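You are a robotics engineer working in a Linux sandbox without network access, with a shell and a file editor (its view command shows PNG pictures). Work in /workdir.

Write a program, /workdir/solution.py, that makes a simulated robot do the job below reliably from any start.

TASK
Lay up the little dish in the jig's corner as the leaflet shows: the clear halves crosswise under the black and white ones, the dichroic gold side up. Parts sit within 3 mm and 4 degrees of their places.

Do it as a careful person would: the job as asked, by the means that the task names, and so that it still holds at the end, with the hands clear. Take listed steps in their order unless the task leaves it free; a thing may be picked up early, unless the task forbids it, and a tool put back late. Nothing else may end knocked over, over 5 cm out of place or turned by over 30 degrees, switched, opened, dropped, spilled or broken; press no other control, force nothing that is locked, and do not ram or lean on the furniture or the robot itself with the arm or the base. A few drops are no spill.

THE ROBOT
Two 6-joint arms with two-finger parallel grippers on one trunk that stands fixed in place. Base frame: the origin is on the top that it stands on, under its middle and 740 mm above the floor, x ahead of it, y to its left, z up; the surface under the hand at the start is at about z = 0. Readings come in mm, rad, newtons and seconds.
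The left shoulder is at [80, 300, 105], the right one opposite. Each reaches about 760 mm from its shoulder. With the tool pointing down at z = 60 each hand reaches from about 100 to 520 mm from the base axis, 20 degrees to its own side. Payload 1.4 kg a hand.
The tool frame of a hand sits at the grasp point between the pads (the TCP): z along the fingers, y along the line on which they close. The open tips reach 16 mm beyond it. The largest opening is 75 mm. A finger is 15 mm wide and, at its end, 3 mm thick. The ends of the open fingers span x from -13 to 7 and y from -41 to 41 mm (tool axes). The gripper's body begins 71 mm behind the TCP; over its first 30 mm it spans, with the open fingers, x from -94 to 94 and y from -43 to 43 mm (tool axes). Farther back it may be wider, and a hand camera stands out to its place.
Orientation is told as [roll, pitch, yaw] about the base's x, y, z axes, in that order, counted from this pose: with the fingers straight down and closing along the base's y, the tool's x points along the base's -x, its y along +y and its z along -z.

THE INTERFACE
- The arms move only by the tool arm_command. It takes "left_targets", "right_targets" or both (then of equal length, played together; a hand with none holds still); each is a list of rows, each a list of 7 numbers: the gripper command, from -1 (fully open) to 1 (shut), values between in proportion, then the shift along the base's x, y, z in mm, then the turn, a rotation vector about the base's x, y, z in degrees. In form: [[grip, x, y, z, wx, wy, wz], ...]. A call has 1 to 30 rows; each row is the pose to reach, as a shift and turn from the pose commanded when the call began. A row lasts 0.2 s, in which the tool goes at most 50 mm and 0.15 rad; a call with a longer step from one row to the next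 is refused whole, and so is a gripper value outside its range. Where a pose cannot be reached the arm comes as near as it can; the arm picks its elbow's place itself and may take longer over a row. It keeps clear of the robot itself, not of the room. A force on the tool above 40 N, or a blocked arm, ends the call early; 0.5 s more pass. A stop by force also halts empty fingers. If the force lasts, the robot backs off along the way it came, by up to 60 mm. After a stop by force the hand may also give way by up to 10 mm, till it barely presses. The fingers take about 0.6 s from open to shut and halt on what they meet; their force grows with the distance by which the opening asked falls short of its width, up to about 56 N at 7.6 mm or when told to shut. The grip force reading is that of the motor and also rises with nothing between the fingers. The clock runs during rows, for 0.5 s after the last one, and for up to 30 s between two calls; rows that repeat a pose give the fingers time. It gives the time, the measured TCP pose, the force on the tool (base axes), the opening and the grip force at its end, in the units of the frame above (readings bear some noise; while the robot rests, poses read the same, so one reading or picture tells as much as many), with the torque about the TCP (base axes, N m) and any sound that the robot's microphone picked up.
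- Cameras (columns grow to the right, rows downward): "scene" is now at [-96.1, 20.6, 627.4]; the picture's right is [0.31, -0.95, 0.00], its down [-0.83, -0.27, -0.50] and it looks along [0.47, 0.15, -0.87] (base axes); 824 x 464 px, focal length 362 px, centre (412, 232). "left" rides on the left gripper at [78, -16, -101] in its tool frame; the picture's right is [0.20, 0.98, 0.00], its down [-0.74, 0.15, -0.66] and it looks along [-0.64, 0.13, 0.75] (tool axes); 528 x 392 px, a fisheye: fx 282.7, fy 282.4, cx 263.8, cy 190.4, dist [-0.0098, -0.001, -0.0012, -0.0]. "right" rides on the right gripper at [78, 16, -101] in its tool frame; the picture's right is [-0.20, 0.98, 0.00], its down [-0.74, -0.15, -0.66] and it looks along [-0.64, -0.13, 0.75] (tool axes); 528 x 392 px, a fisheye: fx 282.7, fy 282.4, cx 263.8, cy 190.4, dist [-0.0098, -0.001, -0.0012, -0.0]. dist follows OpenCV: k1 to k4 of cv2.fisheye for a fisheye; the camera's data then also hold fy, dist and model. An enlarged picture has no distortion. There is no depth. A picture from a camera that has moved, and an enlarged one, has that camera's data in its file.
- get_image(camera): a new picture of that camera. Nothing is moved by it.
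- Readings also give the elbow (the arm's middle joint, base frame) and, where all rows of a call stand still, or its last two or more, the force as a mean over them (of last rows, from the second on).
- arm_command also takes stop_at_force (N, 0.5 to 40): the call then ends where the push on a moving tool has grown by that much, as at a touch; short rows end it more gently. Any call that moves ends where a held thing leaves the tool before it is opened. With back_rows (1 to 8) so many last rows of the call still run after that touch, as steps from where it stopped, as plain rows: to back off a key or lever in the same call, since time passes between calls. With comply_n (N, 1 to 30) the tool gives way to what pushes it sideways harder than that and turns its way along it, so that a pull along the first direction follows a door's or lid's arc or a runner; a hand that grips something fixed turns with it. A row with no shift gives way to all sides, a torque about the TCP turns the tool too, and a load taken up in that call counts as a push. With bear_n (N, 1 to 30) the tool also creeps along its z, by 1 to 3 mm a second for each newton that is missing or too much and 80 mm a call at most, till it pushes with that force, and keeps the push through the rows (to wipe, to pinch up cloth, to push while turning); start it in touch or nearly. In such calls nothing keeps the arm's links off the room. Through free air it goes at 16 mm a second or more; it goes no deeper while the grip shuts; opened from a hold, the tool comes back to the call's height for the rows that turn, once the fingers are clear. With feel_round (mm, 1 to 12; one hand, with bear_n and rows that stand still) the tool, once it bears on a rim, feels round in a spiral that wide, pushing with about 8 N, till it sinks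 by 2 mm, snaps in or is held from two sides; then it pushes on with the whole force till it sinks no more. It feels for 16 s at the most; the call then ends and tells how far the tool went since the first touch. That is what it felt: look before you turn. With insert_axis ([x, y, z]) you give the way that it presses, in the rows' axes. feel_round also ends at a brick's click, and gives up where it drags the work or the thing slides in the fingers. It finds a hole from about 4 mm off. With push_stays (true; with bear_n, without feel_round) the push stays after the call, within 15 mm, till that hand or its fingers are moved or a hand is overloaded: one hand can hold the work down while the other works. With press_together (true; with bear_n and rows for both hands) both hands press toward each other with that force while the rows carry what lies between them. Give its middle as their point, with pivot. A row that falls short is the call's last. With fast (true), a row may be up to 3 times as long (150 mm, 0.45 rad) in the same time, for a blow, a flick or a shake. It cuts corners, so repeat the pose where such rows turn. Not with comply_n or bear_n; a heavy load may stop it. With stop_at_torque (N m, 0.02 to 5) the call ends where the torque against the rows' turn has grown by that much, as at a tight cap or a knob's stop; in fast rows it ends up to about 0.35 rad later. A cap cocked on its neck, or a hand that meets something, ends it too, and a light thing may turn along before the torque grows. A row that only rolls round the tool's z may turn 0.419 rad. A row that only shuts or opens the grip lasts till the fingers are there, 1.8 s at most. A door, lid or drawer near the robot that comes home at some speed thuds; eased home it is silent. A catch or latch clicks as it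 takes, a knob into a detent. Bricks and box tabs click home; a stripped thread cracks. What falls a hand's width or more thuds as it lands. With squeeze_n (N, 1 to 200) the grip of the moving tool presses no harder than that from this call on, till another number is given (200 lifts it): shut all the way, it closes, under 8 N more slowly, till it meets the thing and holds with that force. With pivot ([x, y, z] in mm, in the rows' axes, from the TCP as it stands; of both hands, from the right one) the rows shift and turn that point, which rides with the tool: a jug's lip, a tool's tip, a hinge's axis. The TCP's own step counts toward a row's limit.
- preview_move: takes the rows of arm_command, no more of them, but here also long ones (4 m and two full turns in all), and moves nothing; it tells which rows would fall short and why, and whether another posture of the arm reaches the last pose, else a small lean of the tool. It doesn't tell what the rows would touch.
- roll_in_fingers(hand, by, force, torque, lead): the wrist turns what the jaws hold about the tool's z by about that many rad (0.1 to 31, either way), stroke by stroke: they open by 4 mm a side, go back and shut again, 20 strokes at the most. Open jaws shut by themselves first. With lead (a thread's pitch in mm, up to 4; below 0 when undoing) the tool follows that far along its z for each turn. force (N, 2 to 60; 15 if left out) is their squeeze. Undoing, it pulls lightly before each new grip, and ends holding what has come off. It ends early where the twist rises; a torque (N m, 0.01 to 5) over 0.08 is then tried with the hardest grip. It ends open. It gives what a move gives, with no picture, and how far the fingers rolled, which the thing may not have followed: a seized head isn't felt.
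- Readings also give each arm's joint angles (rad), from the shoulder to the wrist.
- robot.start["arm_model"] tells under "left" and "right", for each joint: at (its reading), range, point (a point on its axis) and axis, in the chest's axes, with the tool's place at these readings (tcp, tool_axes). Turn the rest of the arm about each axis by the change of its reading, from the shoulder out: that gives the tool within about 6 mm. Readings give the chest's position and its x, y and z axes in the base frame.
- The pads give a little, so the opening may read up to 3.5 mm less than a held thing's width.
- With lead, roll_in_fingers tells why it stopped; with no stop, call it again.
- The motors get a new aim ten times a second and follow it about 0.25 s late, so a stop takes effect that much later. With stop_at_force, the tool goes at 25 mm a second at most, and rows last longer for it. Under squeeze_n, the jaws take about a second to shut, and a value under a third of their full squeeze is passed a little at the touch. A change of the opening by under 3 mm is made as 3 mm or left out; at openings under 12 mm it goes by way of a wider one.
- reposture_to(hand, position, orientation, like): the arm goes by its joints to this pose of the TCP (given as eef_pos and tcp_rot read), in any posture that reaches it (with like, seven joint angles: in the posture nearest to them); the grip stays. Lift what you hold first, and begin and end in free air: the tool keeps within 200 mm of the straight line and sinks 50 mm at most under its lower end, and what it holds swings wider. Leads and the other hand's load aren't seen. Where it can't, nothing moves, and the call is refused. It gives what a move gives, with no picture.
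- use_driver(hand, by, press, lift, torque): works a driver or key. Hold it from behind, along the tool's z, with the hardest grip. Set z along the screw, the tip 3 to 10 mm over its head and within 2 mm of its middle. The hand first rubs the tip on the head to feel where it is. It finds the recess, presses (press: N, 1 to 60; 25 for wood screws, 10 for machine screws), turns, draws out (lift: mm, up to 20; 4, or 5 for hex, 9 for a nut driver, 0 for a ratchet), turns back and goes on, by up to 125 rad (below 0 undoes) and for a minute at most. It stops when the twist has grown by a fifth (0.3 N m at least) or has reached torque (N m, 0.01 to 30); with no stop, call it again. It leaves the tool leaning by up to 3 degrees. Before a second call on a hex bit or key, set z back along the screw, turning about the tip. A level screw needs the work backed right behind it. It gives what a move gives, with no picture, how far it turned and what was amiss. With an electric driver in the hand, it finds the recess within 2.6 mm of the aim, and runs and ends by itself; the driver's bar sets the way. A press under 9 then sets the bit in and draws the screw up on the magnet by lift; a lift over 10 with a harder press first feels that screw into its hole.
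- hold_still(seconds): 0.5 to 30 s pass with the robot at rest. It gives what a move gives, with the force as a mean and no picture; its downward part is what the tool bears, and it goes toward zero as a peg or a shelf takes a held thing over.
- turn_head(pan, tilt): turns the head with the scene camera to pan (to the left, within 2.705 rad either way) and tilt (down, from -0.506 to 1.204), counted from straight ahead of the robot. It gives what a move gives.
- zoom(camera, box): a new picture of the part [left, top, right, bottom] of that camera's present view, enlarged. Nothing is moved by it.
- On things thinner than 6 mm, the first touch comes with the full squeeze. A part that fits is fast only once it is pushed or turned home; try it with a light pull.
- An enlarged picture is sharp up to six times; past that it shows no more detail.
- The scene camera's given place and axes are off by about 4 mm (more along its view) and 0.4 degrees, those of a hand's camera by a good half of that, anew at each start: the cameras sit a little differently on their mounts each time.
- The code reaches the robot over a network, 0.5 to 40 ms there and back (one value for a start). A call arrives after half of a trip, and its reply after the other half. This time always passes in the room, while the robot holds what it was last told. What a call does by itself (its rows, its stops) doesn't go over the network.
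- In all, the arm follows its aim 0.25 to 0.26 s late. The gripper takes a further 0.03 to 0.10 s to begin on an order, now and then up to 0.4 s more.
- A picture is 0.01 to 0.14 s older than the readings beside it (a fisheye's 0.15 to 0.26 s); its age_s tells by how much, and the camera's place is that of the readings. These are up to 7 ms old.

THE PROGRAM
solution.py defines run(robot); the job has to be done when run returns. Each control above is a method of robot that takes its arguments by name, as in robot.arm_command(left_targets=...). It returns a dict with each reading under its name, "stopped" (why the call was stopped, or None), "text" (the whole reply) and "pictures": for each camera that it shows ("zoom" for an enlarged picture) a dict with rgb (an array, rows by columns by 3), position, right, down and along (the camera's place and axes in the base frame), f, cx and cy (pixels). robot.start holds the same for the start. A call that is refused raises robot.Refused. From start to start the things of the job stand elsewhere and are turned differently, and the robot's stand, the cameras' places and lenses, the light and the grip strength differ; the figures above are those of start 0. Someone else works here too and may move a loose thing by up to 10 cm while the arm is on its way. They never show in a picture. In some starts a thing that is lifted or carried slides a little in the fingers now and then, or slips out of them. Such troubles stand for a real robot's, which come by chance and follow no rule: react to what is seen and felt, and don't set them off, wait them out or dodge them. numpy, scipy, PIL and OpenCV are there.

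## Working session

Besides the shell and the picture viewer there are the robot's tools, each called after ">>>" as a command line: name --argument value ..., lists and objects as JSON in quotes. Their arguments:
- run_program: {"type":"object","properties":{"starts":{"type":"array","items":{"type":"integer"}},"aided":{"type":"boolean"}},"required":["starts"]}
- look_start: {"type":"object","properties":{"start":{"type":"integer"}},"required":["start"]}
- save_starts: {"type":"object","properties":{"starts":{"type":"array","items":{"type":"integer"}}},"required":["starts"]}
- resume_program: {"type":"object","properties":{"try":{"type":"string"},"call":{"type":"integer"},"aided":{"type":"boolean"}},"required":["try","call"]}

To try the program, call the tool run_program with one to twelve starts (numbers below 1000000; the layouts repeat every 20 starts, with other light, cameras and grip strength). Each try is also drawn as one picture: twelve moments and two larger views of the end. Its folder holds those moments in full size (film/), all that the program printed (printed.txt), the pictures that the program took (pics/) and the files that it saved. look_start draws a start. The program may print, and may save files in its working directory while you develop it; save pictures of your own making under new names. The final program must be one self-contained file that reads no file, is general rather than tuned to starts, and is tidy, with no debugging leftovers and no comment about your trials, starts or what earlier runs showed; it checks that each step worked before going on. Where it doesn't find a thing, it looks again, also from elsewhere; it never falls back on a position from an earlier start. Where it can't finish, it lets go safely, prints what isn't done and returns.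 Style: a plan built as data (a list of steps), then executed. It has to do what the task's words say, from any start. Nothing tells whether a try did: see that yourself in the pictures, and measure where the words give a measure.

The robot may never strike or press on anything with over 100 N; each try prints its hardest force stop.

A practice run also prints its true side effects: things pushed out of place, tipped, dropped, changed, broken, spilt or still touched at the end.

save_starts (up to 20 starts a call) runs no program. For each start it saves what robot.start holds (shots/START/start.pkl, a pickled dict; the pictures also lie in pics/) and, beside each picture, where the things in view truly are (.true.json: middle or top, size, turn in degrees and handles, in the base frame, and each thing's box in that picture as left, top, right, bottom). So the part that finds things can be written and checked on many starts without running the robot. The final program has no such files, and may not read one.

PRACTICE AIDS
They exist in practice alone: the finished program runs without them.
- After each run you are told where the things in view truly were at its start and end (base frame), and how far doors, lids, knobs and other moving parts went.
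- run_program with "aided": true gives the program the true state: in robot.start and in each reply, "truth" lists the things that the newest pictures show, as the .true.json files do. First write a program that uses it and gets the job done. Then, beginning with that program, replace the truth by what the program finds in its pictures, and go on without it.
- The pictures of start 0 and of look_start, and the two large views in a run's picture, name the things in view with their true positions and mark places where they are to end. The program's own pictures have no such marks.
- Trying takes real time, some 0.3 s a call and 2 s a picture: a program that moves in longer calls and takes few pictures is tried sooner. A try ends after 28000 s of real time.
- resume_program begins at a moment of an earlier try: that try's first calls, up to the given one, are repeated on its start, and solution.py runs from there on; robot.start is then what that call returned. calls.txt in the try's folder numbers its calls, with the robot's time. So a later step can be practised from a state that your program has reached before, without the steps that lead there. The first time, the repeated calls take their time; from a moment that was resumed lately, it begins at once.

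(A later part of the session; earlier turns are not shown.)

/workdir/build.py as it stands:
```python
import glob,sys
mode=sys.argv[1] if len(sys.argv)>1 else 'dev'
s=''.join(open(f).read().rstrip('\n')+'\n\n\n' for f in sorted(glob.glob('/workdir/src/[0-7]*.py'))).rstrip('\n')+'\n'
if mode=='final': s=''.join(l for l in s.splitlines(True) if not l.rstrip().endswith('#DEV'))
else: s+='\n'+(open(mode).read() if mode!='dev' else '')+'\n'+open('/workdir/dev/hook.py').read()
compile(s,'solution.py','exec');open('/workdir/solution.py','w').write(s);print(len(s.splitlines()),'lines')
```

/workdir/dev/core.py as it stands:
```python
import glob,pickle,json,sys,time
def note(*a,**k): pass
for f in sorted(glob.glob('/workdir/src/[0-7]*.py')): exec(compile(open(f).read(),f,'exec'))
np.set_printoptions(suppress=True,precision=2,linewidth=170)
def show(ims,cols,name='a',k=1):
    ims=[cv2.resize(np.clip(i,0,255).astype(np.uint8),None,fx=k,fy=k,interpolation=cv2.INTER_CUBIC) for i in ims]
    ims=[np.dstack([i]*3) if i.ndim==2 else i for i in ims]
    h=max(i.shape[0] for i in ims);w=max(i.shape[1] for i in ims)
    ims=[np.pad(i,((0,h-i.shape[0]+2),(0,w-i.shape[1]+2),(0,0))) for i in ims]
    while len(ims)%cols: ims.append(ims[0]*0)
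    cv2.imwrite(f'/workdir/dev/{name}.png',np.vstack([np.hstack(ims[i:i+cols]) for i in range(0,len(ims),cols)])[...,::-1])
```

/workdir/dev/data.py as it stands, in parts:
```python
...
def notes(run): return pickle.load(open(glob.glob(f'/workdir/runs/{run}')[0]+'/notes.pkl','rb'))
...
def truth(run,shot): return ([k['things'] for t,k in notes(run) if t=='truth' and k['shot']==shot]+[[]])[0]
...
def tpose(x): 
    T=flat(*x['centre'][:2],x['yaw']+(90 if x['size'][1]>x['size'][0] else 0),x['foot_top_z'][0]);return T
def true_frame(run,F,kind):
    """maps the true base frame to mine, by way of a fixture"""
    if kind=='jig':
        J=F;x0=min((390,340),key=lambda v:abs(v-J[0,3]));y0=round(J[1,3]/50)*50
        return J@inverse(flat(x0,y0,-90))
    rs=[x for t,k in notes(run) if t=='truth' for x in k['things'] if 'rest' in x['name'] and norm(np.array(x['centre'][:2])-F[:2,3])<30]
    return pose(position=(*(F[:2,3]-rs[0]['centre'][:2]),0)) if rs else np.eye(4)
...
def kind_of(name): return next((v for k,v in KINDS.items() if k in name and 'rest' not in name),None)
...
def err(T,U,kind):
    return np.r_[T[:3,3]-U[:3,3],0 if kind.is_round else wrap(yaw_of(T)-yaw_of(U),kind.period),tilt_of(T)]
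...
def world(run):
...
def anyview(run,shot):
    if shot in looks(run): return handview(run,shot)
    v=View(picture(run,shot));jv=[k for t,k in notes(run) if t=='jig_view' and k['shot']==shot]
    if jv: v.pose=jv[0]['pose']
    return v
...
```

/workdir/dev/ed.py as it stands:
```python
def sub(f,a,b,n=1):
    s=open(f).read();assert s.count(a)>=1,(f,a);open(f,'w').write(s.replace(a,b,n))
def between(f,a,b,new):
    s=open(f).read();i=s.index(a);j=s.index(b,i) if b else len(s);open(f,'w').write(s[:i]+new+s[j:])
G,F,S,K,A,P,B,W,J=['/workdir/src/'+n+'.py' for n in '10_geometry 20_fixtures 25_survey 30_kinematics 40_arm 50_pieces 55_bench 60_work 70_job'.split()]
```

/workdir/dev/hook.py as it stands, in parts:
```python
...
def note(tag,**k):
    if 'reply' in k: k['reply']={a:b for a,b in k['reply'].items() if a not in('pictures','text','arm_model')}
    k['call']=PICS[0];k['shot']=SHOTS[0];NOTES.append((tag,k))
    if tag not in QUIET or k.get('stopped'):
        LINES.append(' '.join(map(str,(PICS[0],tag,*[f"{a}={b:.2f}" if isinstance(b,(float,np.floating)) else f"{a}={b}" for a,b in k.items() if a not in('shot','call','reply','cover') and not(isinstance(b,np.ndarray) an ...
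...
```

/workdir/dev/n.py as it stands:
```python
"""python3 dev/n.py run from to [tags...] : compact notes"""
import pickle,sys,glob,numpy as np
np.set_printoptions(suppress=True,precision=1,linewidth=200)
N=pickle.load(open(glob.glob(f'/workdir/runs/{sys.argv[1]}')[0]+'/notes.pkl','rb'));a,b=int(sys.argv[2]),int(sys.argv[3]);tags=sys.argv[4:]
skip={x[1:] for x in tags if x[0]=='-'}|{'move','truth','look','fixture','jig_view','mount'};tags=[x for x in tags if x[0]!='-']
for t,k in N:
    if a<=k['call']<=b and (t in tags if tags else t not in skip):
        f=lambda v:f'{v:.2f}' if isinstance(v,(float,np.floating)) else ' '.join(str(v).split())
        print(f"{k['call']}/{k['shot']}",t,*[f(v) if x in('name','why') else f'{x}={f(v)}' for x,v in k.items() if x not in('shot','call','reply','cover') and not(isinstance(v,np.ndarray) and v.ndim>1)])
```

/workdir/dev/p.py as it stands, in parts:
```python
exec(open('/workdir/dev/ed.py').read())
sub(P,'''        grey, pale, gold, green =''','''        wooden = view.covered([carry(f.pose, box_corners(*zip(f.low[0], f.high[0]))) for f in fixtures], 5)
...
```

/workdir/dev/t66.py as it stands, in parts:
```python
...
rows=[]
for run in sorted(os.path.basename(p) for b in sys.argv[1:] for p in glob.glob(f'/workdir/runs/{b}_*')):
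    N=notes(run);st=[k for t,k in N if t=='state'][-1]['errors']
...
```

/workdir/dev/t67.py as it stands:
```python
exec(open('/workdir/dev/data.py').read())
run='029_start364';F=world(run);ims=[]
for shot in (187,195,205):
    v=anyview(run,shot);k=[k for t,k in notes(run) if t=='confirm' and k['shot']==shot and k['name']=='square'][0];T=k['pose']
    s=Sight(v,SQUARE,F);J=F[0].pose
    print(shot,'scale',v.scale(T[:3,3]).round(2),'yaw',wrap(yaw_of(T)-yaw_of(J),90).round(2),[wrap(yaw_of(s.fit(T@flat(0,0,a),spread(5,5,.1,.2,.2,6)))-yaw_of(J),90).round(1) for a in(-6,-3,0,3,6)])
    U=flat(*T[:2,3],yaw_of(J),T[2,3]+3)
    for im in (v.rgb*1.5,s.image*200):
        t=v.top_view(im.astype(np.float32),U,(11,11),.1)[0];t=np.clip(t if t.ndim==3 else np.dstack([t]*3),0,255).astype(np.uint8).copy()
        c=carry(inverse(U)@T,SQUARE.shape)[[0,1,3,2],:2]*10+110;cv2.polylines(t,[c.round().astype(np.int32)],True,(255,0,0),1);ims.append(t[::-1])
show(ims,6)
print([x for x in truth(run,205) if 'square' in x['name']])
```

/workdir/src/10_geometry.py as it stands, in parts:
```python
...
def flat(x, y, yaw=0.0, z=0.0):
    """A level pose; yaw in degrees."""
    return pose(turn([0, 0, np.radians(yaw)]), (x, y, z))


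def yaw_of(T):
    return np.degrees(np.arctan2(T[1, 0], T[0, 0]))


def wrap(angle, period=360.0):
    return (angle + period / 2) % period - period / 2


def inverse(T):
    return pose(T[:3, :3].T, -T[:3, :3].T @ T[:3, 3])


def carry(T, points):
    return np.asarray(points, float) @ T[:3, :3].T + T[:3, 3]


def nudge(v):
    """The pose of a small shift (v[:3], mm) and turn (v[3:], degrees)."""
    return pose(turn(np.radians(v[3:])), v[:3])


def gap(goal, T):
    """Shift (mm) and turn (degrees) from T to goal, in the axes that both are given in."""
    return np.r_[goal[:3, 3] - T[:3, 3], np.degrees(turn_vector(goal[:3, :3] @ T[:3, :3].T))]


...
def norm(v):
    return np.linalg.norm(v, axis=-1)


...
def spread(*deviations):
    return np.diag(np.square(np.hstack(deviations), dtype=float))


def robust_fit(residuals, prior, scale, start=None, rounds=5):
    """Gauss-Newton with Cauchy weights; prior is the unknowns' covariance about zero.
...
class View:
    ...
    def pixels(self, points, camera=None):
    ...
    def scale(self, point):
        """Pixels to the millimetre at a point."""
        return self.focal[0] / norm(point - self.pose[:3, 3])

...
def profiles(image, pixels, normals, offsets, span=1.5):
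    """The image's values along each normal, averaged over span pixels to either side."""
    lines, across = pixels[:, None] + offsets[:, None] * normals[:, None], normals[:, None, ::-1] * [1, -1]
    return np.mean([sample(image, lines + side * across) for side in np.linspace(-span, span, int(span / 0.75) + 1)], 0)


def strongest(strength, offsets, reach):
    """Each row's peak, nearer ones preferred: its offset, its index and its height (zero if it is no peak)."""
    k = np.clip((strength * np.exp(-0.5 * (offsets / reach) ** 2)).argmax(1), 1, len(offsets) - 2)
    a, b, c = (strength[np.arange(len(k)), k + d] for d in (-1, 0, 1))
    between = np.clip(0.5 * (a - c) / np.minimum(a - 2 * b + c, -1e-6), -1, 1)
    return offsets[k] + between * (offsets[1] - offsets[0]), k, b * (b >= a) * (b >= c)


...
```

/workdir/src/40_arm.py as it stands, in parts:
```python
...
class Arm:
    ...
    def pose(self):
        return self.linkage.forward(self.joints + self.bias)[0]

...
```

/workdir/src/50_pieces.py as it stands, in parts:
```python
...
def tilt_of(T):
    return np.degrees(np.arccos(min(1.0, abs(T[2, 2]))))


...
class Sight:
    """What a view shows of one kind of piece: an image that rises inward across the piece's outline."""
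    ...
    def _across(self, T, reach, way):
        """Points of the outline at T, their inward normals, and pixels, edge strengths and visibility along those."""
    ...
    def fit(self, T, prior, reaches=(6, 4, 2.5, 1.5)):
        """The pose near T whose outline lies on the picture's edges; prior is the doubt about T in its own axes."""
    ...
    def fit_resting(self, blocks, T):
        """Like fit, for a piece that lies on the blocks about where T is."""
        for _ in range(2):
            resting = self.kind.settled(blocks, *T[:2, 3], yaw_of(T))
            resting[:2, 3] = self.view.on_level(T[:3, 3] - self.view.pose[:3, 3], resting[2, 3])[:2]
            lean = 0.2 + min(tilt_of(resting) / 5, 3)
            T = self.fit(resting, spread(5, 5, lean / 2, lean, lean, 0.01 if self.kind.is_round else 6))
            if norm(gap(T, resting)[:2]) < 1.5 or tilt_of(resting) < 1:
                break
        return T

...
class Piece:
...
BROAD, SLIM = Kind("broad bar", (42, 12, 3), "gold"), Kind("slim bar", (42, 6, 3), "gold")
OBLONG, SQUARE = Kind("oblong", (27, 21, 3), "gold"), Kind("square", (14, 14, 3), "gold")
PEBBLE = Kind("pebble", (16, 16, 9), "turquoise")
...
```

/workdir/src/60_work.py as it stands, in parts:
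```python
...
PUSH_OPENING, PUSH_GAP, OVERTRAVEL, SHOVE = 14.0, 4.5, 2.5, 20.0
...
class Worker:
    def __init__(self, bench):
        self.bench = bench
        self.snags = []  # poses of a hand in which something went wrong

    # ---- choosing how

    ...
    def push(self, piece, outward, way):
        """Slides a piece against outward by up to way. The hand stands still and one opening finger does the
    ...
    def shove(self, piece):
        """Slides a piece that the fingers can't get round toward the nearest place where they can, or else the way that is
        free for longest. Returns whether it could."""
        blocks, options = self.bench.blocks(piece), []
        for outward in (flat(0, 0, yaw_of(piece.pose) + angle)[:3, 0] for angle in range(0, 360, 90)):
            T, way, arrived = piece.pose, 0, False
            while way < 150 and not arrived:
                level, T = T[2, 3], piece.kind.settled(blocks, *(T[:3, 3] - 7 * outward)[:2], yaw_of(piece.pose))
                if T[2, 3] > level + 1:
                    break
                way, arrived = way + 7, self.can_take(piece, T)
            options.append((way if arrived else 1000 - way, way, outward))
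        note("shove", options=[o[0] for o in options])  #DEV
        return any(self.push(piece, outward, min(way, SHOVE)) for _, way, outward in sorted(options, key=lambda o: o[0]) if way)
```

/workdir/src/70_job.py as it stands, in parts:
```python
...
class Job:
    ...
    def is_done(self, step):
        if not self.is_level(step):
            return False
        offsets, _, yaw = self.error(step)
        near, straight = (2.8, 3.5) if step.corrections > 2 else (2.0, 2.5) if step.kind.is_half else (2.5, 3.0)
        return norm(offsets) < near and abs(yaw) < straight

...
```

View /workdir/dev/a.png

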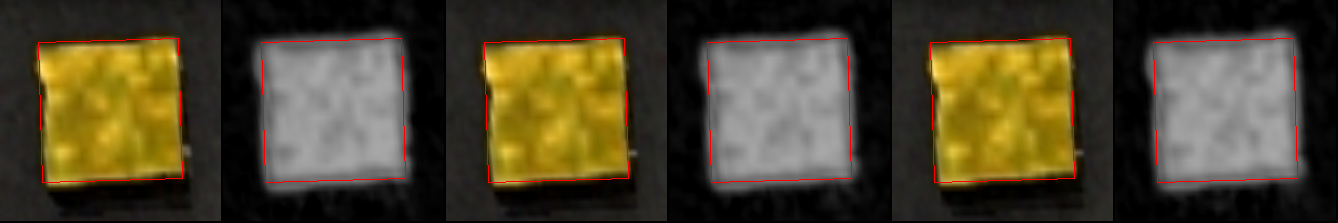

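```bash
cd /workdir && cat > dev/t68.py <<'EOF'
exec(open('/workdir/dev/data.py').read())
def fit2(self, T, prior, reaches=(6, 4, 2.5, 1.5), halo=1.0):
    x=np.zeros(7);P=np.zeros((7,7));P[:6,:6]=prior;P[6,6]=(halo*self.view.scale(T[:3,3]))**2
    for reach in reaches:
        points, px, inward, offsets, strength, _ = self._across(T @ nudge(x[:6]), reach, 1)
        offset, _, height = strongest(np.minimum(strength, 1 + 0.2 * strength), offsets, offsets[-1])
        points, found, ok = carry(inverse(T @ nudge(x[:6])), points), px + offset[:, None] * inward, height > 0.7
        x = robust_fit(lambda v: ((self.view.pixels(carry(T @ nudge(v[:6]), points)) - found) * inward).sum(1)[ok]-v[6], P, offsets[-1] / 6, x, 3)[0]
    return T @ nudge(x[:6]),x[6]/self.view.scale(T[:3,3])
Y0={**dict.fromkeys((0,3,10,11),200),17:150,19:150,4:100,**dict.fromkeys((1,6,8,9,14,18),50),**dict.fromkeys((2,5,12,15),0),**dict.fromkeys((7,13,16),-200)}
rows=[]
for run in sorted(os.path.basename(p) for b in sys.argv[1:] for p in glob.glob(f'/workdir/runs/{b}_*')):
    N=notes(run);F=world(run);J=F[0].pose
    shot=[k for t,k in N if t=='jig_view'][-1]['shot'];v=anyview(run,shot);tr=truth(run,shot)
    G=true_frame(run,J,'jig')
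    C=[k for t,k in N if t=='confirm' and k['shot']==shot]
    P=[Piece(kind_of(k['name']),k['pose']) for k in C]
    for p in P:
        if p.kind.is_half: continue
        xs=[x for x in tr if kind_of(x['name'])==p.kind]
        if not xs: continue
        U=min((G@tpose(x) for x in xs),key=lambda U:norm(gap(U,p.pose)[:2]))
        if norm(gap(U,p.pose)[:2])>5: continue
        s=Sight(v,p.kind,F,[q for q in P if q is not p]);pr=spread(5,5,.1,.2,.2,.01 if p.kind.is_round else 6)
        r=[]
        for a in(-4,0,4):
            S=U.copy();S[2,3]=p.pose[2,3];S=S@flat(.2*a,-.2*a,a)
            A=s.fit(S,pr);B,h=fit2(s,S,pr)
            r+=[*err(A,U,p.kind)[[0,1,3]],*err(B,U,p.kind)[[0,1,3]],h]
        rows.append(([BROAD,SLIM,OBLONG,SQUARE,PEBBLE].index(p.kind),*r))
R=np.array(rows)
for i in range(5):
    r=R[R[:,0]==i,1:].reshape(-1,3,7);print(i,len(r));print(' mean',r.mean(0).round(2).tolist());print(' sd  ',r.std(0).round(2).tolist())
EOF
python3 dev/t68.py 027 028 029
```

```text
0 31
 mean [[-0.27, -0.27, -0.37, -0.25, -0.3, -0.22, 0.07], [-0.28, -0.3, -0.05, -0.26, -0.29, -0.06, 0.06], [-0.28, -0.32, 0.27, -0.26, -0.3, 0.12, 0.06]]
 sd   [[0.38, 0.26, 0.41, 0.37, 0.26, 0.31, 0.12], [0.38, 0.24, 0.34, 0.37, 0.28, 0.26, 0.12], [0.37, 0.25, 0.31, 0.36, 0.27, 0.28, 0.12]]
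1 31
 mean [[-0.74, -0.37, -0.33, -0.74, -0.42, -0.25, 0.09], [-0.75, -0.44, -0.14, -0.74, -0.43, -0.12, 0.1], [-0.75, -0.43, 0.08, -0.75, -0.44, 0.02, 0.1]]
 sd   [[0.25, 0.36, 0.29, 0.26, 0.33, 0.27, 0.06], [0.26, 0.36, 0.27, 0.26, 0.32, 0.27, 0.06], [0.26, 0.33, 0.31, 0.26, 0.31, 0.28, 0.06]]
2 31
 mean [[-0.55, -0.37, -0.57, -0.55, -0.37, -0.34, 0.1], [-0.56, -0.39, -0.06, -0.55, -0.38, -0.02, 0.1], [-0.57, -0.39, 0.64, -0.56, -0.38, 0.37, 0.1]]
 sd   [[0.28, 0.3, 0.42, 0.28, 0.31, 0.34, 0.1], [0.27, 0.31, 0.36, 0.28, 0.3, 0.31, 0.1], [0.27, 0.31, 0.49, 0.28, 0.3, 0.31, 0.1]]
3 31
 mean [[-0.58, -0.33, -2.36, -0.6, -0.36, -1.55, 0.15], [-0.62, -0.35, -0.08, -0.61, -0.35, -0.23, 0.15], [-0.62, -0.36, 2.07, -0.62, -0.36, 1.24, 0.14]]
 sd   [[0.32, 0.34, 0.57, 0.31, 0.3, 0.36, 0.1], [0.32, 0.3, 0.65, 0.32, 0.3, 0.47, 0.09], [0.32, 0.3, 0.85, 0.32, 0.29, 0.5, 0.09]]
4 60
 mean [[-0.07, -0.5, 0.0, -0.06, -0.51, 0.0, -0.11], [-0.07, -0.51, 0.0, -0.06, -0.51, 0.0, -0.11], [-0.07, -0.5, 0.0, -0.06, -0.5, 0.0, -0.12]]
 sd   [[0.31, 0.31, 0.0, 0.32, 0.31, 0.0, 0.03], [0.31, 0.31, 0.0, 0.31, 0.31, 0.0, 0.03], [0.31, 0.32, 0.0, 0.31, 0.32, 0.0, 0.03]]
```

```bash
cd /workdir && cat > dev/t69.py <<'EOF'
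src=open('/workdir/dev/t68.py').read()
a,b=src.split('Y0=',1)
exec(a)
def strongest2(strength, offsets, reach):
    a,b,c=strength[:,:-2],strength[:,1:-1],strength[:,2:]
    heights=b*(b>=a)*(b>=c)
    k=(heights*np.exp(-0.5*(offsets[1:-1]/reach)**2)).argmax(1);rows=np.arange(len(k))
    between=np.clip(0.5*(a-c)/np.minimum(a-2*b+c,-1e-6),-1,1)
    return offsets[k+1]+between[rows,k]*(offsets[1]-offsets[0]),k+1,heights[rows,k]
def fit2(self, T, prior, reaches=(6, 4, 2.5, 1.5)):
    x=np.zeros(6)
    for reach in reaches:
        points, px, inward, offsets, strength, _ = self._across(T @ nudge(x), reach, 1)
        offset, _, height = strongest2(np.minimum(strength, 1 + 0.2 * strength), offsets, offsets[-1])
        points, found, ok = carry(inverse(T @ nudge(x)), points), px + offset[:, None] * inward, height > 0.7
        x = robust_fit(lambda v: ((self.view.pixels(carry(T @ nudge(v), points)) - found) * inward).sum(1)[ok], prior, offsets[-1] / 6, x, 3)[0]
    return T @ nudge(x),ok.mean()
exec('Y0='+b)
EOF
python3 dev/t69.py 027 028 029
```

```text
0 31
 mean [[-0.27, -0.27, -0.37, -0.28, -0.31, -0.15, 1.0], [-0.28, -0.3, -0.05, -0.28, -0.32, 0.01, 1.0], [-0.28, -0.32, 0.27, -0.28, -0.32, 0.16, 1.0]]
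 sd   [[0.38, 0.26, 0.41, 0.36, 0.25, 0.3, 0.0], [0.38, 0.24, 0.34, 0.36, 0.25, 0.28, 0.0], [0.37, 0.25, 0.31, 0.36, 0.26, 0.29, 0.0]]
1 31
 mean [[-0.74, -0.37, -0.33, -0.74, -0.41, -0.24, 1.0], [-0.75, -0.44, -0.14, -0.75, -0.42, -0.11, 1.0], [-0.75, -0.43, 0.08, -0.75, -0.45, 0.03, 1.0]]
 sd   [[0.25, 0.36, 0.29, 0.26, 0.31, 0.27, 0.0], [0.26, 0.36, 0.27, 0.26, 0.31, 0.27, 0.0], [0.26, 0.33, 0.31, 0.26, 0.31, 0.28, 0.0]]
2 31
 mean [[-0.55, -0.37, -0.57, -0.54, -0.38, -0.37, 1.0], [-0.56, -0.39, -0.06, -0.56, -0.39, 0.04, 1.0], [-0.57, -0.39, 0.64, -0.56, -0.39, 0.43, 1.0]]
 sd   [[0.28, 0.3, 0.42, 0.28, 0.3, 0.39, 0.0], [0.27, 0.31, 0.36, 0.28, 0.31, 0.31, 0.0], [0.27, 0.31, 0.49, 0.28, 0.31, 0.42, 0.0]]
3 31
 mean [[-0.58, -0.33, -2.36, -0.58, -0.37, -1.84, 1.0], [-0.62, -0.35, -0.08, -0.61, -0.36, -0.19, 1.0], [-0.62, -0.36, 2.07, -0.62, -0.36, 1.51, 1.0]]
 sd   [[0.32, 0.34, 0.57, 0.31, 0.28, 0.53, 0.0], [0.32, 0.3, 0.65, 0.32, 0.29, 0.37, 0.0], [0.32, 0.3, 0.85, 0.32, 0.3, 0.7, 0.0]]
4 60
 mean [[-0.07, -0.5, 0.0, -0.06, -0.51, 0.0, 1.0], [-0.07, -0.51, 0.0, -0.06, -0.51, 0.0, 1.0], [-0.07, -0.5, 0.0, -0.06, -0.5, 0.0, 1.0]]
 sd   [[0.31, 0.31, 0.0, 0.31, 0.31, 0.0, 0.0], [0.31, 0.31, 0.0, 0.31, 0.31, 0.0, 0.0], [0.31, 0.32, 0.0, 0.31, 0.31, 0.0, 0.0]]
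```

```bash
cd /workdir && cat > dev/t69.py <<'EOF'
src=open('/workdir/dev/t68.py').read()
a,b=src.split('Y0=',1)
exec(a)
V=os.environ['V']
def strongest2(strength, offsets, reach):
    a,b,c=strength[:,:-2],strength[:,1:-1],strength[:,2:]
    heights=b*(b>=a)*(b>=c)
    k=(np.minimum(heights,1+.2*heights)*np.exp(-0.5*(offsets[1:-1]/reach)**2)).argmax(1);rows=np.arange(len(k))
    between=np.clip(0.5*(a-c)/np.minimum(a-2*b+c,-1e-6),-1,1)
    return offsets[k+1]+between[rows,k]*(offsets[1]-offsets[0]),k+1,heights[rows,k]
def fit2(self, T, prior, reaches=(6, 4, 2.5, 1.5)):
    x=np.zeros(6);prior=prior.copy()
    if 'p' in V: prior[5,5]*=9
    for reach in reaches:
        points, px, inward, offsets, strength, _ = self._across(T @ nudge(x), reach, 1)
        offset, _, height = strongest2(strength, offsets, offsets[-1]) if 's' in V else strongest(np.minimum(strength, 1 + 0.2 * strength), offsets, offsets[-1])
        points, found, ok = carry(inverse(T @ nudge(x)), points), px + offset[:, None] * inward, height > 0.7
        x = robust_fit(lambda v: ((self.view.pixels(carry(T @ nudge(v), points)) - found) * inward).sum(1)[ok], prior, offsets[-1] / 6, x, 3)[0]
    return T @ nudge(x),ok.sum()
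exec('Y0='+b.replace('for i in range(5)','for i in (2,3)'))
EOF
for v in p s ps; do echo $v; V=$v python3 dev/t69.py 028 029; done
```

```text
p
2 19
 mean [[-0.52, -0.45, -0.64, -0.54, -0.46, -0.2, 80.37], [-0.55, -0.47, -0.09, -0.54, -0.47, -0.09, 80.63], [-0.55, -0.46, 0.78, -0.58, -0.47, 0.22, 82.63]]
 sd   [[0.27, 0.27, 0.47, 0.26, 0.27, 0.54, 10.31], [0.25, 0.28, 0.42, 0.24, 0.28, 0.49, 10.22], [0.26, 0.28, 0.52, 0.25, 0.28, 0.48, 5.93]]
3 19
 mean [[-0.53, -0.3, -2.5, -0.56, -0.32, -1.15, 44.68], [-0.57, -0.33, -0.0, -0.59, -0.33, 0.29, 44.0], [-0.57, -0.33, 2.31, -0.57, -0.35, 1.0, 43.58]]
 sd   [[0.35, 0.35, 0.59, 0.35, 0.31, 0.68, 5.54], [0.36, 0.31, 0.68, 0.35, 0.3, 1.14, 6.03], [0.34, 0.3, 0.92, 0.34, 0.29, 1.13, 5.29]]
s
2 19
 mean [[-0.52, -0.45, -0.64, -0.52, -0.45, -0.4, 94.05], [-0.55, -0.47, -0.09, -0.54, -0.47, 0.08, 94.37], [-0.55, -0.46, 0.78, -0.54, -0.48, 0.52, 94.42]]
 sd   [[0.27, 0.27, 0.47, 0.26, 0.27, 0.42, 0.83], [0.25, 0.28, 0.42, 0.26, 0.27, 0.32, 0.98], [0.26, 0.28, 0.52, 0.26, 0.28, 0.44, 1.09]]
3 19
 mean [[-0.53, -0.3, -2.5, -0.52, -0.37, -2.02, 54.47], [-0.57, -0.33, -0.0, -0.56, -0.35, -0.18, 54.16], [-0.57, -0.33, 2.31, -0.58, -0.34, 1.73, 53.63]]
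 sd   [[0.35, 0.35, 0.59, 0.34, 0.27, 0.49, 0.99], [0.36, 0.31, 0.68, 0.35, 0.29, 0.33, 1.31], [0.34, 0.3, 0.92, 0.35, 0.29, 0.73, 1.09]]
ps
2 19
 mean [[-0.52, -0.45, -0.64, -0.53, -0.46, 0.01, 93.79], [-0.55, -0.47, -0.09, -0.53, -0.47, 0.09, 94.05], [-0.55, -0.46, 0.78, -0.54, -0.47, 0.17, 93.89]]
 sd   [[0.27, 0.27, 0.47, 0.26, 0.27, 0.35, 1.1], [0.25, 0.28, 0.42, 0.26, 0.28, 0.35, 1.05], [0.26, 0.28, 0.52, 0.26, 0.28, 0.38, 1.37]]
3 19
 mean [[-0.53, -0.3, -2.5, -0.54, -0.36, -0.82, 53.63], [-0.57, -0.33, -0.0, -0.56, -0.35, -0.28, 54.32], [-0.57, -0.33, 2.31, -0.57, -0.34, 0.33, 53.89]]
 sd   [[0.35, 0.35, 0.59, 0.34, 0.28, 0.52, 1.31], [0.36, 0.31, 0.68, 0.34, 0.28, 0.52, 0.92], [0.34, 0.3, 0.92, 0.36, 0.3, 0.71, 1.25]]
```

```bash
cd /workdir && cat > /tmp/e.py <<'EOF'
exec(open('/workdir/dev/ed.py').read())
sub(G,'''def strongest(strength, offsets, reach):
    """Each row's peak, nearer ones preferred: its offset, its index and its height (zero if it is no peak)."""
    k = np.clip((strength * np.exp(-0.5 * (offsets / reach) ** 2)).argmax(1), 1, len(offsets) - 2)
    a, b, c = (strength[np.arange(len(k)), k + d] for d in (-1, 0, 1))
''','''def strongest(strength, offsets, reach, plenty=np.inf):
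    """Each row's peak: its offset, its index and its height (zero if it is no peak).

    Nearer peaks are preferred, and strength beyond plenty counts for little."""
    def about(k):
        return [strength[np.arange(len(k)), k + d] for d in (-1, 0, 1)]

    appeal = np.minimum(strength, plenty + 0.2 * strength) * np.exp(-0.5 * (offsets / reach) ** 2)
    k = np.clip(appeal.argmax(1), 1, len(offsets) - 2)
    k = np.clip(k + np.argmax(about(k), 0) - 1, 1, len(offsets) - 2)
    a, b, c = about(k)
''')
sub(P,"strongest(np.minimum(strength, 1 + 0.2 * strength), offsets, offsets[-1])","strongest(strength, offsets, offsets[-1], 1)")
sub(P,'''            lean = 0.2 + min(tilt_of(resting) / 5, 3)
            T = self.fit(resting, spread(5, 5, lean / 2, lean, lean, 0.01 if self.kind.is_round else 6))''','''            lean, spin = 0.2 + min(tilt_of(resting) / 5, 3), 0.01 if self.kind.is_round else max(6, 250 / max(self.kind.size))
            T = self.fit(resting, spread(5, 5, lean / 2, lean, lean, spin))''')
sub(W,'''        self.snags = []  # poses of a hand in which something went wrong
''','''        self.snags = []  # poses of a hand in which something went wrong
        self.shoves = []  # where a piece lay when it was shoved, and the side that was pushed
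''')
sub(W,'''            options.append((way if arrived else 1000 - way, way, outward))
        note("shove", options=[o[0] for o in options])  #DEV
        return any(self.push(piece, outward, min(way, SHOVE)) for _, way, outward in sorted(options, key=lambda o: o[0]) if way)''','''            tried = sum(norm(at - piece.pose[:3, 3]) < 12 and side @ outward > 0.8 for at, side in self.shoves)
            options.append(((way if arrived else 1000 - way) + 1000 * tried, way, outward))
        note("shove", options=[o[0] for o in options])  #DEV
        for _, way, outward in sorted(options, key=lambda o: o[0]):
            at = piece.pose[:3, 3]
            if way and self.push(piece, outward, min(way, SHOVE)):
                self.shoves.append((at, outward))
                return True
        return False''')
sub(J,"if step.kind.is_half else (2.5, 3.0)","if step.kind.is_half else (2.5, 2.7)")
EOF
python3 /tmp/e.py && python3 build.py && python3 dev/t67.py | head -3 && python3 dev/n.py 029_start361 0 9999 shove pushed TROUBLE | tail -40 | cut -c1-170
```

```text
1963 lines
187 scale 2.2 yaw 1.35 [np.float64(0.6), np.float64(1.4), np.float64(2.4), np.float64(3.7), np.float64(5.0)]
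195 scale 2.2 yaw 1.61 [np.float64(0.2), np.float64(1.1), np.float64(2.4), np.float64(3.8), np.float64(5.2)]
205 scale 2.2 yaw 1.76 [np.float64(0.3), np.float64(1.2), np.float64(2.5), np.float64(3.9), np.float64(5.3)]
94/37 TROUBLE the clear half slipped out of the fingers
200/84 pushed clear half side=left way=9.04 tips=13.35 want=47.98 got=48.30 yielded=2.56
211/87 pushed clear half side=left way=5.25 tips=12.24 want=38.07 got=38.10 yielded=2.77
231/92 TROUBLE the black half slipped out of the fingers
283/105 TROUBLE the fingers missed the black half
292/112 shove options=[972, 1000, 119, 7]
301/115 pushed black half side=left way=20.00 tips=11.84 want=69.07 got=69.30 yielded=1.22
306/116 shove options=[951, 1000, 84, 7]
319/121 pushed black half side=left way=20.00 tips=13.67 want=68.27 got=68.20 yielded=0
341/127 TROUBLE something is under the fingers
349/133 shove options=[70, 1000, 91, 1000]
358/136 pushed black half side=left way=20.00 tips=6.83 want=67.59 got=67.50 yielded=1.42
363/137 shove options=[49, 1000, 112, 1000]
375/141 pushed black half side=left way=20.00 tips=7.52 want=66.48 got=66.50 yielded=0.10
380/142 shove options=[1000, 1000, 1000, 1000]
380/142 TROUBLE there is no way to take the black half
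386/148 shove options=[49, 1000, 112, 1000]
398/152 pushed black half side=left way=20.00 tips=7.43 want=65.82 got=66.10 yielded=1.05
403/153 shove options=[1000, 1000, 1000, 1000]
403/153 TROUBLE there is no way to take the black half
409/159 shove options=[1000, 1000, 112, 1000]
422/163 pushed black half side=left way=20.00 tips=11.88 want=69.40 got=69.30 yielded=0
427/164 shove options=[70, 1000, 91, 1000]
440/168 pushed black half side=left way=20.00 tips=8.54 want=66.15 got=66.10 yielded=0.13
445/169 shove options=[1000, 1000, 112, 1000]
455/172 pushed black half side=left way=20.00 tips=9.80 want=66.60 got=66.80 yielded=1.72
460/173 shove options=[70, 1000, 91, 1000]
478/180 pushed black half side=left way=20.00 tips=7.19 want=67.02 got=66.80 yielded=2.07
483/181 shove options=[1000, 1000, 112, 1000]
497/186 pushed black half side=left way=20.00 tips=11.81 want=68.92 got=69.30 yielded=0.29
502/187 shove options=[70, 1000, 91, 1000]
516/191 pushed black half side=left way=20.00 tips=8.85 want=65.76 got=65.50 yielded=1.92
521/192 shove options=[1000, 1000, 112, 1000]
531/195 pushed black half side=left way=20.00 tips=12.41 want=66.79 got=66.10 yielded=0.44
536/196 shove options=[70, 1000, 91, 1000]
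548/200 pushed black half side=left way=20.00 tips=8.48 want=67.55 got=67.50 yielded=0
553/201 shove options=[1000, 1000, 112, 1000]
563/204 pushed black half side=left way=20.00 tips=11.33 want=67.50 got=67.90 yielded=0
568/205 shove options=[70, 1000, 91, 1000]
578/209 pushed black half side=left way=20.00 tips=8.79 want=66.56 got=66.80 yielded=0.97
```

```bash
cd /workdir && cat src/40_arm.py; cat build.py
```

```text
# ---------------------------------------------------------------- an arm, steered by its own camera

FRICTION = np.radians([0.05, 0.14, 0.08, 0.06, 0.07, 0.06])  # how far each joint's aim is made to lead it
FINGER = [(0, (-5.3, 5.6), 2.8), (-18, (-21.2, 6.4), 5.4), (-71, (-71, 8), 24)]  # sections: z, x span, thickness
FINGER_EDGE = [(5.6, 0), (0, 0)] + [(-5.3 + 0.88 * z, z) for z in range(0, -25, -4)]  # x and z along its end and back
PAD_OVERHANG = 1.6  # the fingers touch this much before their seen ends do
PALM = box_corners((-95, 11), (-65, 65), (-82, -126))
LOST = spread([15] * 3, [4] * 3)  # the doubt about a pose that only the readings tell
ERRORS = spread(np.radians([1, 1, 1, 2, 2, 2]), [8] * 3)  # the doubt about the joints' zeros and the place of the arm's foot
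NEAR_REACHES, WIDE_REACHES = (14, 8, 4, 3, 3), (40, 30, 20, 12, 6, 4, 3, 3)  # in pixels, for each round of a match
LINK_END = box_corners(*[(-40, 40)] * 3)
TRAVEL_HEIGHT = 48.0
TOUCH, LIGHT_TOUCH = 5.5, 2.5  # the strain that tells of a touch, and the strain at which the hand rests lightly
PARK_BEARINGS = (20, -30, 55)  # outward from straight ahead; the first is the usual one


class Trouble(Exception):
    """A step didn't work."""


def finger(opening, side, sections):
    return np.vstack([box_corners(xs, (side * opening / 2, side * (opening / 2 + thickness)), (z - PAD_OVERHANG,))
                      for z, xs, thickness in sections])


def hand_parts(opening):
    return [PALM] + [finger(opening, side, part) for side in (-1, 1) for part in (FINGER[:2], FINGER[1:])]


def pointing_down(x, y, z, yaw):
    """Fingertips at a place; at yaw 0 they close along y and the camera is on the robot's side."""
    return flat(x, y, yaw, z) @ pose(TOOL_DOWN)


class Arm:
    """Poses are those of the fingertips in the base frame: the readings, corrected by the last picture."""

    def __init__(self, robot, side):
        self.robot, self.side, self.linkage = robot, side, Linkage(robot.start, side)
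        self.reply, self.joints, self.grip = robot.start, self.linkage.home, -1.0
        self.lead, self.bias, self.doubt = np.zeros(6), np.zeros(6), LOST
        self.knowledge, self.evidence = np.linalg.inv(ERRORS), np.zeros(len(ERRORS))  # normal equations for those errors
        self.mount = inverse(self.linkage.tip) @ View(robot.start["pictures"][side]).pose
        self.mount_match, self.landmark, self.parked, self.load = 0.6, None, None, None
        self.strain = 0.0  # how much of the downward way asked for the hand hasn't gone

    @property
    def pose(self):
        return self.linkage.forward(self.joints + self.bias)[0]

    @property
    def opening(self):
        return self.reply[self.side + "_opening"]

    def _command(self, rows, first_grip=None, **options):
        rows = [[float(v) for v in (self.grip if k or first_grip is None else first_grip, *row)] for k, row in enumerate(rows)]
        try:
            self.reply = self.robot.arm_command(**{self.side + "_targets": rows}, **options)
        except self.robot.Refused as refusal:
            raise Trouble(f"a move was refused: {refusal}")
        joints = self.linkage.solve(tip_reading(self.reply, self.side), np.array(self.reply[self.side + "_joint angles"])[JOINTS])
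        note("move", side=self.side, last=np.array(rows[-1]), n=len(rows), stopped=self.reply["stopped"], reply=self.reply)  #DEV
        self.joints = self.joints if joints is None else joints

    def follow(self, path, first_grip=None):
        """Plays poses as rows, each joint's aim leading by its friction."""
        def aim(q, lead):
            return self.linkage.forward(q - self.bias + lead)[0] @ inverse(TIP)

        start, q, lead, rows = self.pose, self.joints + self.bias, self.lead, []
        origin = aim(q, lead)
        for goal in path:
            following = self.linkage.solve(goal, q)
            if following is None:
                raise Trouble("out of reach")
            lead = np.where(np.abs(following - q) > 7e-4, FRICTION * np.sign(following - q), lead)
            q = following
            rows.append(gap(aim(q, lead), origin))
        self._command(rows + rows[-1:], first_grip)
        self.lead, way = lead, gap(self.pose, start)
        way = norm(way[:3]) + 2 * norm(way[3:])
        self.doubt = self.doubt + spread([0.8 + 0.025 * way] * 3, [0.15 + 0.005 * way] * 3)
        self.strain += self.pose[2, 3] - path[-1][2, 3]
        if self.load and not self.holds(self.load.width):
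            raise Trouble(f"the {self.load.piece.kind.name} slipped out of the fingers")
        if self.reply["stopped"]:
            raise Trouble(f"a move was stopped: {self.reply['stopped']}")

    def holds(self, width):
        return abs(self.opening - (width - 0.8)) < 2.5

    def _line(self, goal, stride):
        """Poses on a straight line to goal that keeps off the arm's base, the wrist turning as its joints can."""
        start, q = self.pose, self.joints + self.bias
        end = self.linkage.solve(goal)
        if end is None:
            raise Trouble("out of reach")
        stages = [self.linkage.forward(joints)[0] for joints in np.linspace(q, end, 5)]
        turning = 4 * max(norm(gap(b, a)[3:]) for a, b in zip(stages, stages[1:]))
        n = int(np.ceil(max(norm(goal[:3, 3] - start[:3, 3]) / stride, np.abs(end - q).sum() / 0.16, turning / 6, 0.5)))
        path = []
        for t in np.arange(1, n + 1) / n:
            T = self.linkage.forward(q + t * (end - q))[0]
            out = start[:3, 3] + t * (goal[:3, 3] - start[:3, 3]) - self.linkage.base
            out[:2] *= max(1, min(190, norm((T[:3, 3] - self.linkage.base)[:2])) / norm(out[:2]))
            path.append(pose(T[:3, :3], self.linkage.base + out))
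        return path

    def go(self, goal, within=1.0, tries=3, stride=20.0):
        """Moves straight to goal, then corrects by the readings."""
        self.parked = None
        for k in range(tries):
            miss = gap(goal, self.pose)
            if k and norm(miss[:3]) < within and norm(miss[3:]) < 0.7 * within:
                break
            path = self._line(goal, stride)
            while len(path) > 28:
                self.follow(path[:24])
                path = self._line(goal, stride)
            self.follow(path)

    def rise(self, height):
        if self.pose[2, 3] < height - 4:
            self.go(raised(self.pose, height - self.pose[2, 3]), tries=1, stride=12)

    def touch_down(self):
        """Lowers the fingertips till they rest lightly on what is under them."""
        for _ in range(5):
            if self.strain < TOUCH:
                self.go(raised(self.pose, -3), tries=1)
        self.go(raised(self.pose, self.strain - LIGHT_TOUCH), tries=1)

    def travel(self, goal):
        """Goes to goal, or to a safe height over it, by way of that height."""
        height = max(TRAVEL_HEIGHT, min(self.pose[2, 3], goal[2, 3]))
        self.rise(height)
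        goal = raised(goal, max(0, height - goal[2, 3]))
        self._expect(goal)
        self.go(goal, 3, 2)
        self.strain = 0.0

    def _learn(self):
        """Notes how far the pose just seen is from the readings."""
        read, J, _ = self.linkage.forward(self.joints)
        effects = np.hstack([J, np.eye(6, 3)])
        weighed = effects.T @ np.linalg.inv(self.doubt + spread([3] * 3, [1] * 3))
        self.knowledge, self.evidence = self.knowledge + weighed @ effects, self.evidence + weighed @ gap(self.pose, read)

    def _expect(self, goal):
        """Takes on the correction that all looks so far make likely at goal."""
        errors, q = np.linalg.solve(self.knowledge, self.evidence), self.linkage.solve(goal)
        if q is not None:
            shift = np.linalg.lstsq(self.linkage.forward(q)[1], np.r_[errors[6:], 0, 0, 0], rcond=1e-3)[0]
            self.bias, self.doubt = errors[:6] + shift, self.doubt + LOST / 16

    def parking(self, bearing):
        return flat(*self.linkage.base[:2], bearing * np.sign(self.linkage.base[1])) @ pointing_down(205, 0, 125, 0)

    def park(self, bearing=PARK_BEARINGS[0]):
        """Draws back, clear of the work."""
        if self.parked != bearing:
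            self.rise(80)
            self.go(self.parking(bearing), tries=1, stride=30)
            self.parked = bearing
            if self.mount_match <= 0.6:
                self.picture()

    def bodies(self, tips):
        """Convex bodies that hold the arm, with its fingertips at a pose."""
        joints = self.linkage.forward(self.linkage.solve(tips))[2]
        links = [np.vstack([a + LINK_END, b + LINK_END]) for a, b in zip(joints, joints[1:])]
        camera = np.vstack([carry(self.mount, 0.6 * LINK_END), PALM])
        return links + [carry(tips, part) for part in (camera, *hand_parts(self.opening))]

    def set_grip(self, opening, **options):
        self.grip = float(np.clip(1 - opening / 37.5, -1, 1))
        self._command(np.zeros((3, 6)), **options)

    def open_on_the_way(self, path):
        """Follows poses and lets go once the hand is moving."""
        shut, self.grip, self.load = self.grip, -0.2, None
        self.follow(path, shut)

    def picture(self):
        """The hand camera's view, with the hand masked."""
        view = View(self.robot.get_image(camera=self.side)["pictures"][self.side])
        if self.mount_match < 0.8 and self.opening > 70:
            self._find_mount(view)
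        tips = self.pose
        view.pose = tips @ self.mount
        return view.without(view.covered([carry(tips, part) for part in hand_parts(self.opening)], 4))

    def _find_mount(self, view):
        """Measures where the camera really sits, from the outline of the open fingers."""
        image, shift = blur(view.rgb[..., 2], 0.6), np.zeros(3)
        for reach in (16, 10, 5, 3, 2):
            sides = [outline(view, finger(self.opening, side, FINGER[:2]) + shift, self.mount, 1.2) for side in (-1, 1)]
            points, normals = (np.vstack(v) for v in zip(*sides))
            points, keep = points - shift, points[:, 2] - shift[2] > FINGER[1][0]
            found, ok = find_edges(image, view.pixels(points + shift, self.mount), normals, reach, 10)
            ok &= keep
            shift, misses, _ = robust_fit(lambda v: ((view.pixels(points + v, self.mount) - found) * normals).sum(1)[ok],
                                          spread(4, 4, 4), reach / 8, shift)
        share = (np.abs(misses) < 0.6).sum() / keep.sum()
        note("mount", side=self.side, shift=shift, share=share)  #DEV
        if share > self.mount_match:
            self.mount, self.mount_match = pose(position=-shift) @ self.mount, share

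    def _register(self, view, fixture, cover):
        """The step from the supposed pose to the one from which a fixture looks as it does; the rest as Fixture.match gives it."""
        tips, known = self.pose, fixture is self.landmark
        near = known and np.trace(self.doubt[:3, :3]) < 40
        # Each try is made only if the share of matching edges is still under its first entry.
        tries = [(1.0, np.zeros(6), self.doubt, NEAR_REACHES)] * int(near)
        tries += [(0.7, np.zeros(6), self.doubt + LOST * (near or not known), WIDE_REACHES)]
        tries += [(0.6, np.r_[fixture.pose[:3, :3] @ shift, 0, 0, 0], LOST, WIDE_REACHES)
                  for shift in ((28, 0, 0), (-28, 0, 0), (0, 28, 0), (0, -28, 0))]
        best = np.zeros(6), self.doubt, 0, 0.0
        for enough, start, prior, reaches in tries:
            if best[3] < enough:
                step, doubt, count, share = fixture.match(view, lambda v: inverse(fixture.pose) @ moved(tips, start + v) @ self.mount,
                                                          prior, reaches, cover=cover)
                if count * share > (1.5 if start.any() else 1.2) * best[2] * best[3]:
                    best = start + step, doubt, count, share
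        return best

    def look(self, fixtures, cover):
        """Takes a picture and corrects the arm's pose by the first fixture that matches; cover holds bodies to ignore."""
        view, tips = self.picture(), self.pose
        bare = view.without(view.covered([carry(tips @ self.load.held, slab(self.load.piece.kind.size, 4))], 5)) if self.load else view
        for fixture in fixtures:
            step, doubt, count, share = self._register(bare, fixture, cover)
            q = self.linkage.solve(moved(tips, step), self.joints + self.bias)
            note("look", side=self.side, name=fixture.name, step=step, sd=np.sqrt(np.diag(doubt)), count=count, share=share, tips=moved(tips, step), mount=self.mount, fixture=fixture.pose, opening=self.opening, cover=cover + ([carry(moved(tips, step) @ self.load.held, slab(self.load.piece.kind.size, 4))] if self.load else []))  #DEV
            if count > 50 and share > 0.3 and q is not None:
                self.bias, self.doubt, self.landmark = q - self.joints, doubt, fixture
                self._learn()
                view.pose = self.pose @ self.mount
                return view
        if fixtures[0].distance(tips[:3, 3]) < 0:  # over the bare table the readings and the touch will do
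            raise Trouble(f"the {self.side} hand can't make out where it is")
        note("blind", side=self.side, tips=tips[:3, 3])  #DEV
        self.landmark, self.doubt = None, LOST
        return view

import glob,sys
mode=sys.argv[1] if len(sys.argv)>1 else 'dev'
s=''.join(open(f).read().rstrip('\n')+'\n\n\n' for f in sorted(glob.glob('/workdir/src/[0-7]*.py'))).rstrip('\n')+'\n'
if mode=='final': s=''.join(l for l in s.splitlines(True) if not l.rstrip().endswith('#DEV'))
else: s+='\n'+(open(mode).read() if mode!='dev' else '')+'\n'+open('/workdir/dev/hook.py').read()
compile(s,'solution.py','exec');open('/workdir/solution.py','w').write(s);print(len(s.splitlines()),'lines')
```

```bash
cd /workdir && cat > dev/t70.py <<'EOF'
exec(open('/workdir/dev/data.py').read())
np.set_printoptions(precision=2,suppress=True,linewidth=200)
run='029_start364';F=world(run);shot=205
v=anyview(run,shot);k=[k for t,k in notes(run) if t=='confirm' and k['shot']==shot and k['name']=='square'][0];T=k['pose']
s=Sight(v,SQUARE,F)
points, px, inward, offsets, strength, _ = s._across(T,1.5,1)
off,_,h=strongest(strength,offsets,offsets[-1],1)
print((off/2.2).reshape(-1)[:56]);print(h)
print(profiles(s.image,px,inward,np.arange(-5,6)*.35*2.2,2.2)[::6])
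EOF
python3 dev/t70.py
```

```text
[-0.44 -0.21 -0.13 -0.13 -0.17 -0.24 -0.35 -0.37 -0.29 -0.17 -0.12 -0.11 -0.12 -0.44 -0.02  0.02 -0.03 -0.11 -0.2  -0.22 -0.21 -0.23 -0.23 -0.26 -0.37 -0.55 -0.73 -0.82 -0.1  -0.12 -0.11 -0.17 -0.19
 -0.15 -0.13 -0.11 -0.13 -0.16 -0.35 -0.5  -0.44 -0.5  -0.09 -0.1  -0.13 -0.21 -0.25 -0.18 -0.17 -0.17 -0.17 -0.11 -0.1  -0.17 -0.37 -0.59]
[2.14 2.42 2.53 2.62 2.62 2.44 2.28 2.27 2.42 2.73 2.86 2.63 2.41 1.72 2.15 2.55 2.53 2.51 2.6  2.67 2.81 2.71 2.71 2.42 2.12 2.05 2.09 1.52 2.15 2.39 2.33 2.43 2.38 2.3  2.19 2.13 2.33 2.39 1.99
 2.04 1.85 1.67 2.61 2.64 2.34 2.23 2.25 2.43 2.43 2.43 2.45 2.71 2.76 2.58 2.2  2.  ]
[[ 0.01  0.01  0.04  0.13  0.25  0.39  0.4   0.47  0.54  0.58  0.56]
 [ 0.04  0.04  0.1   0.25  0.45  0.55  0.58  0.65  0.73  0.77  0.78]
 [ 0.01  0.04  0.12  0.24  0.39  0.48  0.58  0.66  0.7   0.72  0.73]
 [-0.    0.02  0.05  0.16  0.35  0.54  0.55  0.62  0.69  0.76  0.81]
 [ 0.06  0.06  0.14  0.32  0.48  0.52  0.6   0.69  0.75  0.78  0.78]
 [ 0.02  0.02  0.04  0.12  0.27  0.46  0.51  0.56  0.65  0.68  0.67]
 [ 0.01  0.01  0.02  0.08  0.23  0.46  0.55  0.56  0.59  0.66  0.7 ]
 [-0.01 -0.02  0.01  0.06  0.18  0.35  0.44  0.52  0.58  0.61  0.61]
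 [ 0.03  0.03  0.06  0.16  0.32  0.51  0.52  0.59  0.68  0.76  0.78]
 [ 0.01  0.05  0.13  0.27  0.46  0.51  0.6   0.65  0.66  0.64  0.66]]
```

```bash
cd /workdir && cat > dev/t69.py <<'EOF'
src=open('/workdir/dev/t68.py').read()
a,b=src.split('Y0=',1)
exec(a)
def fit2(self, T, prior, reaches=(6, 4, 2.5, 1.5)):
    x=np.zeros(6)
    for reach in reaches:
        points, px, inward, offsets, strength, _ = self._across(T @ nudge(x), reach, 1)
        offset, _, height = strongest(strength, offsets, offsets[-1],1)
        ok=height>0.7
        if ok.mean()>.9: offset=offset-np.clip(offset[ok].mean(),-offsets[-1]/5,offsets[-1]/5)
        points, found = carry(inverse(T @ nudge(x)), points), px + offset[:, None] * inward
        x = robust_fit(lambda v: ((self.view.pixels(carry(T @ nudge(v), points)) - found) * inward).sum(1)[ok], prior, offsets[-1] / 6, x, 3)[0]
    return T @ nudge(x),ok.sum()
exec('Y0='+b.replace('else 6)','else max(6,250/max(p.kind.size)))'))
run='029_start364';F=world(run);J=F[0].pose
for shot in (187,195,205):
    v=anyview(run,shot);k=[k for t,k in notes(run) if t=='confirm' and k['shot']==shot and k['name']=='square'][0];T=k['pose']
    s=Sight(v,SQUARE,F)
    for f in (lambda *a:s.fit(*a),lambda *a:fit2(s,*a)[0]): print([float(wrap(yaw_of(f(T@flat(0,0,a),spread(5,5,.1,.2,.2,18)))-yaw_of(J),90).round(1)) for a in(-6,-3,0,3,6)])
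EOF
python3 dev/t69.py 028 029
```

```text
0 19
 mean [[-0.2, -0.32, -0.15, -0.16, -0.31, -0.12, 106.0], [-0.2, -0.33, 0.03, -0.16, -0.32, -0.01, 106.16], [-0.2, -0.33, 0.21, -0.16, -0.32, 0.1, 105.74]]
 sd   [[0.33, 0.29, 0.31, 0.32, 0.29, 0.29, 1.38], [0.33, 0.3, 0.29, 0.32, 0.29, 0.29, 1.09], [0.33, 0.29, 0.29, 0.32, 0.29, 0.29, 0.91]]
1 19
 mean [[-0.72, -0.45, -0.25, -0.71, -0.45, -0.18, 93.89], [-0.73, -0.46, -0.1, -0.71, -0.45, -0.08, 94.42], [-0.73, -0.48, 0.06, -0.71, -0.46, 0.02, 94.0]]
 sd   [[0.26, 0.33, 0.29, 0.26, 0.3, 0.29, 1.12], [0.26, 0.31, 0.29, 0.26, 0.31, 0.29, 1.23], [0.26, 0.3, 0.3, 0.26, 0.31, 0.3, 1.08]]
2 19
 mean [[-0.53, -0.46, -0.15, -0.53, -0.45, -0.05, 94.0], [-0.53, -0.47, 0.09, -0.53, -0.45, 0.05, 94.37], [-0.54, -0.47, 0.31, -0.53, -0.46, 0.15, 94.05]]
 sd   [[0.27, 0.27, 0.37, 0.26, 0.28, 0.27, 1.12], [0.26, 0.28, 0.34, 0.27, 0.27, 0.27, 1.18], [0.26, 0.27, 0.4, 0.27, 0.27, 0.26, 1.23]]
3 19
 mean [[-0.54, -0.36, -0.85, -0.55, -0.34, -0.48, 53.42], [-0.55, -0.35, -0.28, -0.56, -0.34, -0.3, 53.95], [-0.57, -0.34, 0.31, -0.56, -0.34, -0.15, 53.68]]
 sd   [[0.34, 0.27, 0.55, 0.34, 0.28, 0.45, 1.31], [0.34, 0.28, 0.54, 0.34, 0.28, 0.48, 1.19], [0.35, 0.29, 0.69, 0.34, 0.28, 0.48, 1.13]]
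4 38
 mean [[-0.11, -0.54, 0.0, -0.1, -0.54, 0.0, 46.39], [-0.11, -0.54, 0.0, -0.1, -0.54, 0.0, 46.26], [-0.11, -0.54, 0.0, -0.09, -0.54, 0.0, 46.26]]
 sd   [[0.32, 0.33, 0.0, 0.32, 0.33, 0.0, 0.78], [0.32, 0.33, 0.0, 0.32, 0.33, 0.0, 0.64], [0.32, 0.34, 0.0, 0.32, 0.34, 0.0, 0.55]]
[2.5, 2.7, 3.0, 3.5, 3.8]
[3.2, 3.4, 3.5, 3.8, 4.0]
[2.4, 2.6, 2.9, 3.3, 3.7]
[3.0, 3.1, 3.2, 3.4, 3.6]
[2.5, 2.8, 3.1, 3.4, 3.8]
[3.3, 3.4, 3.5, 3.8, 4.0]
```

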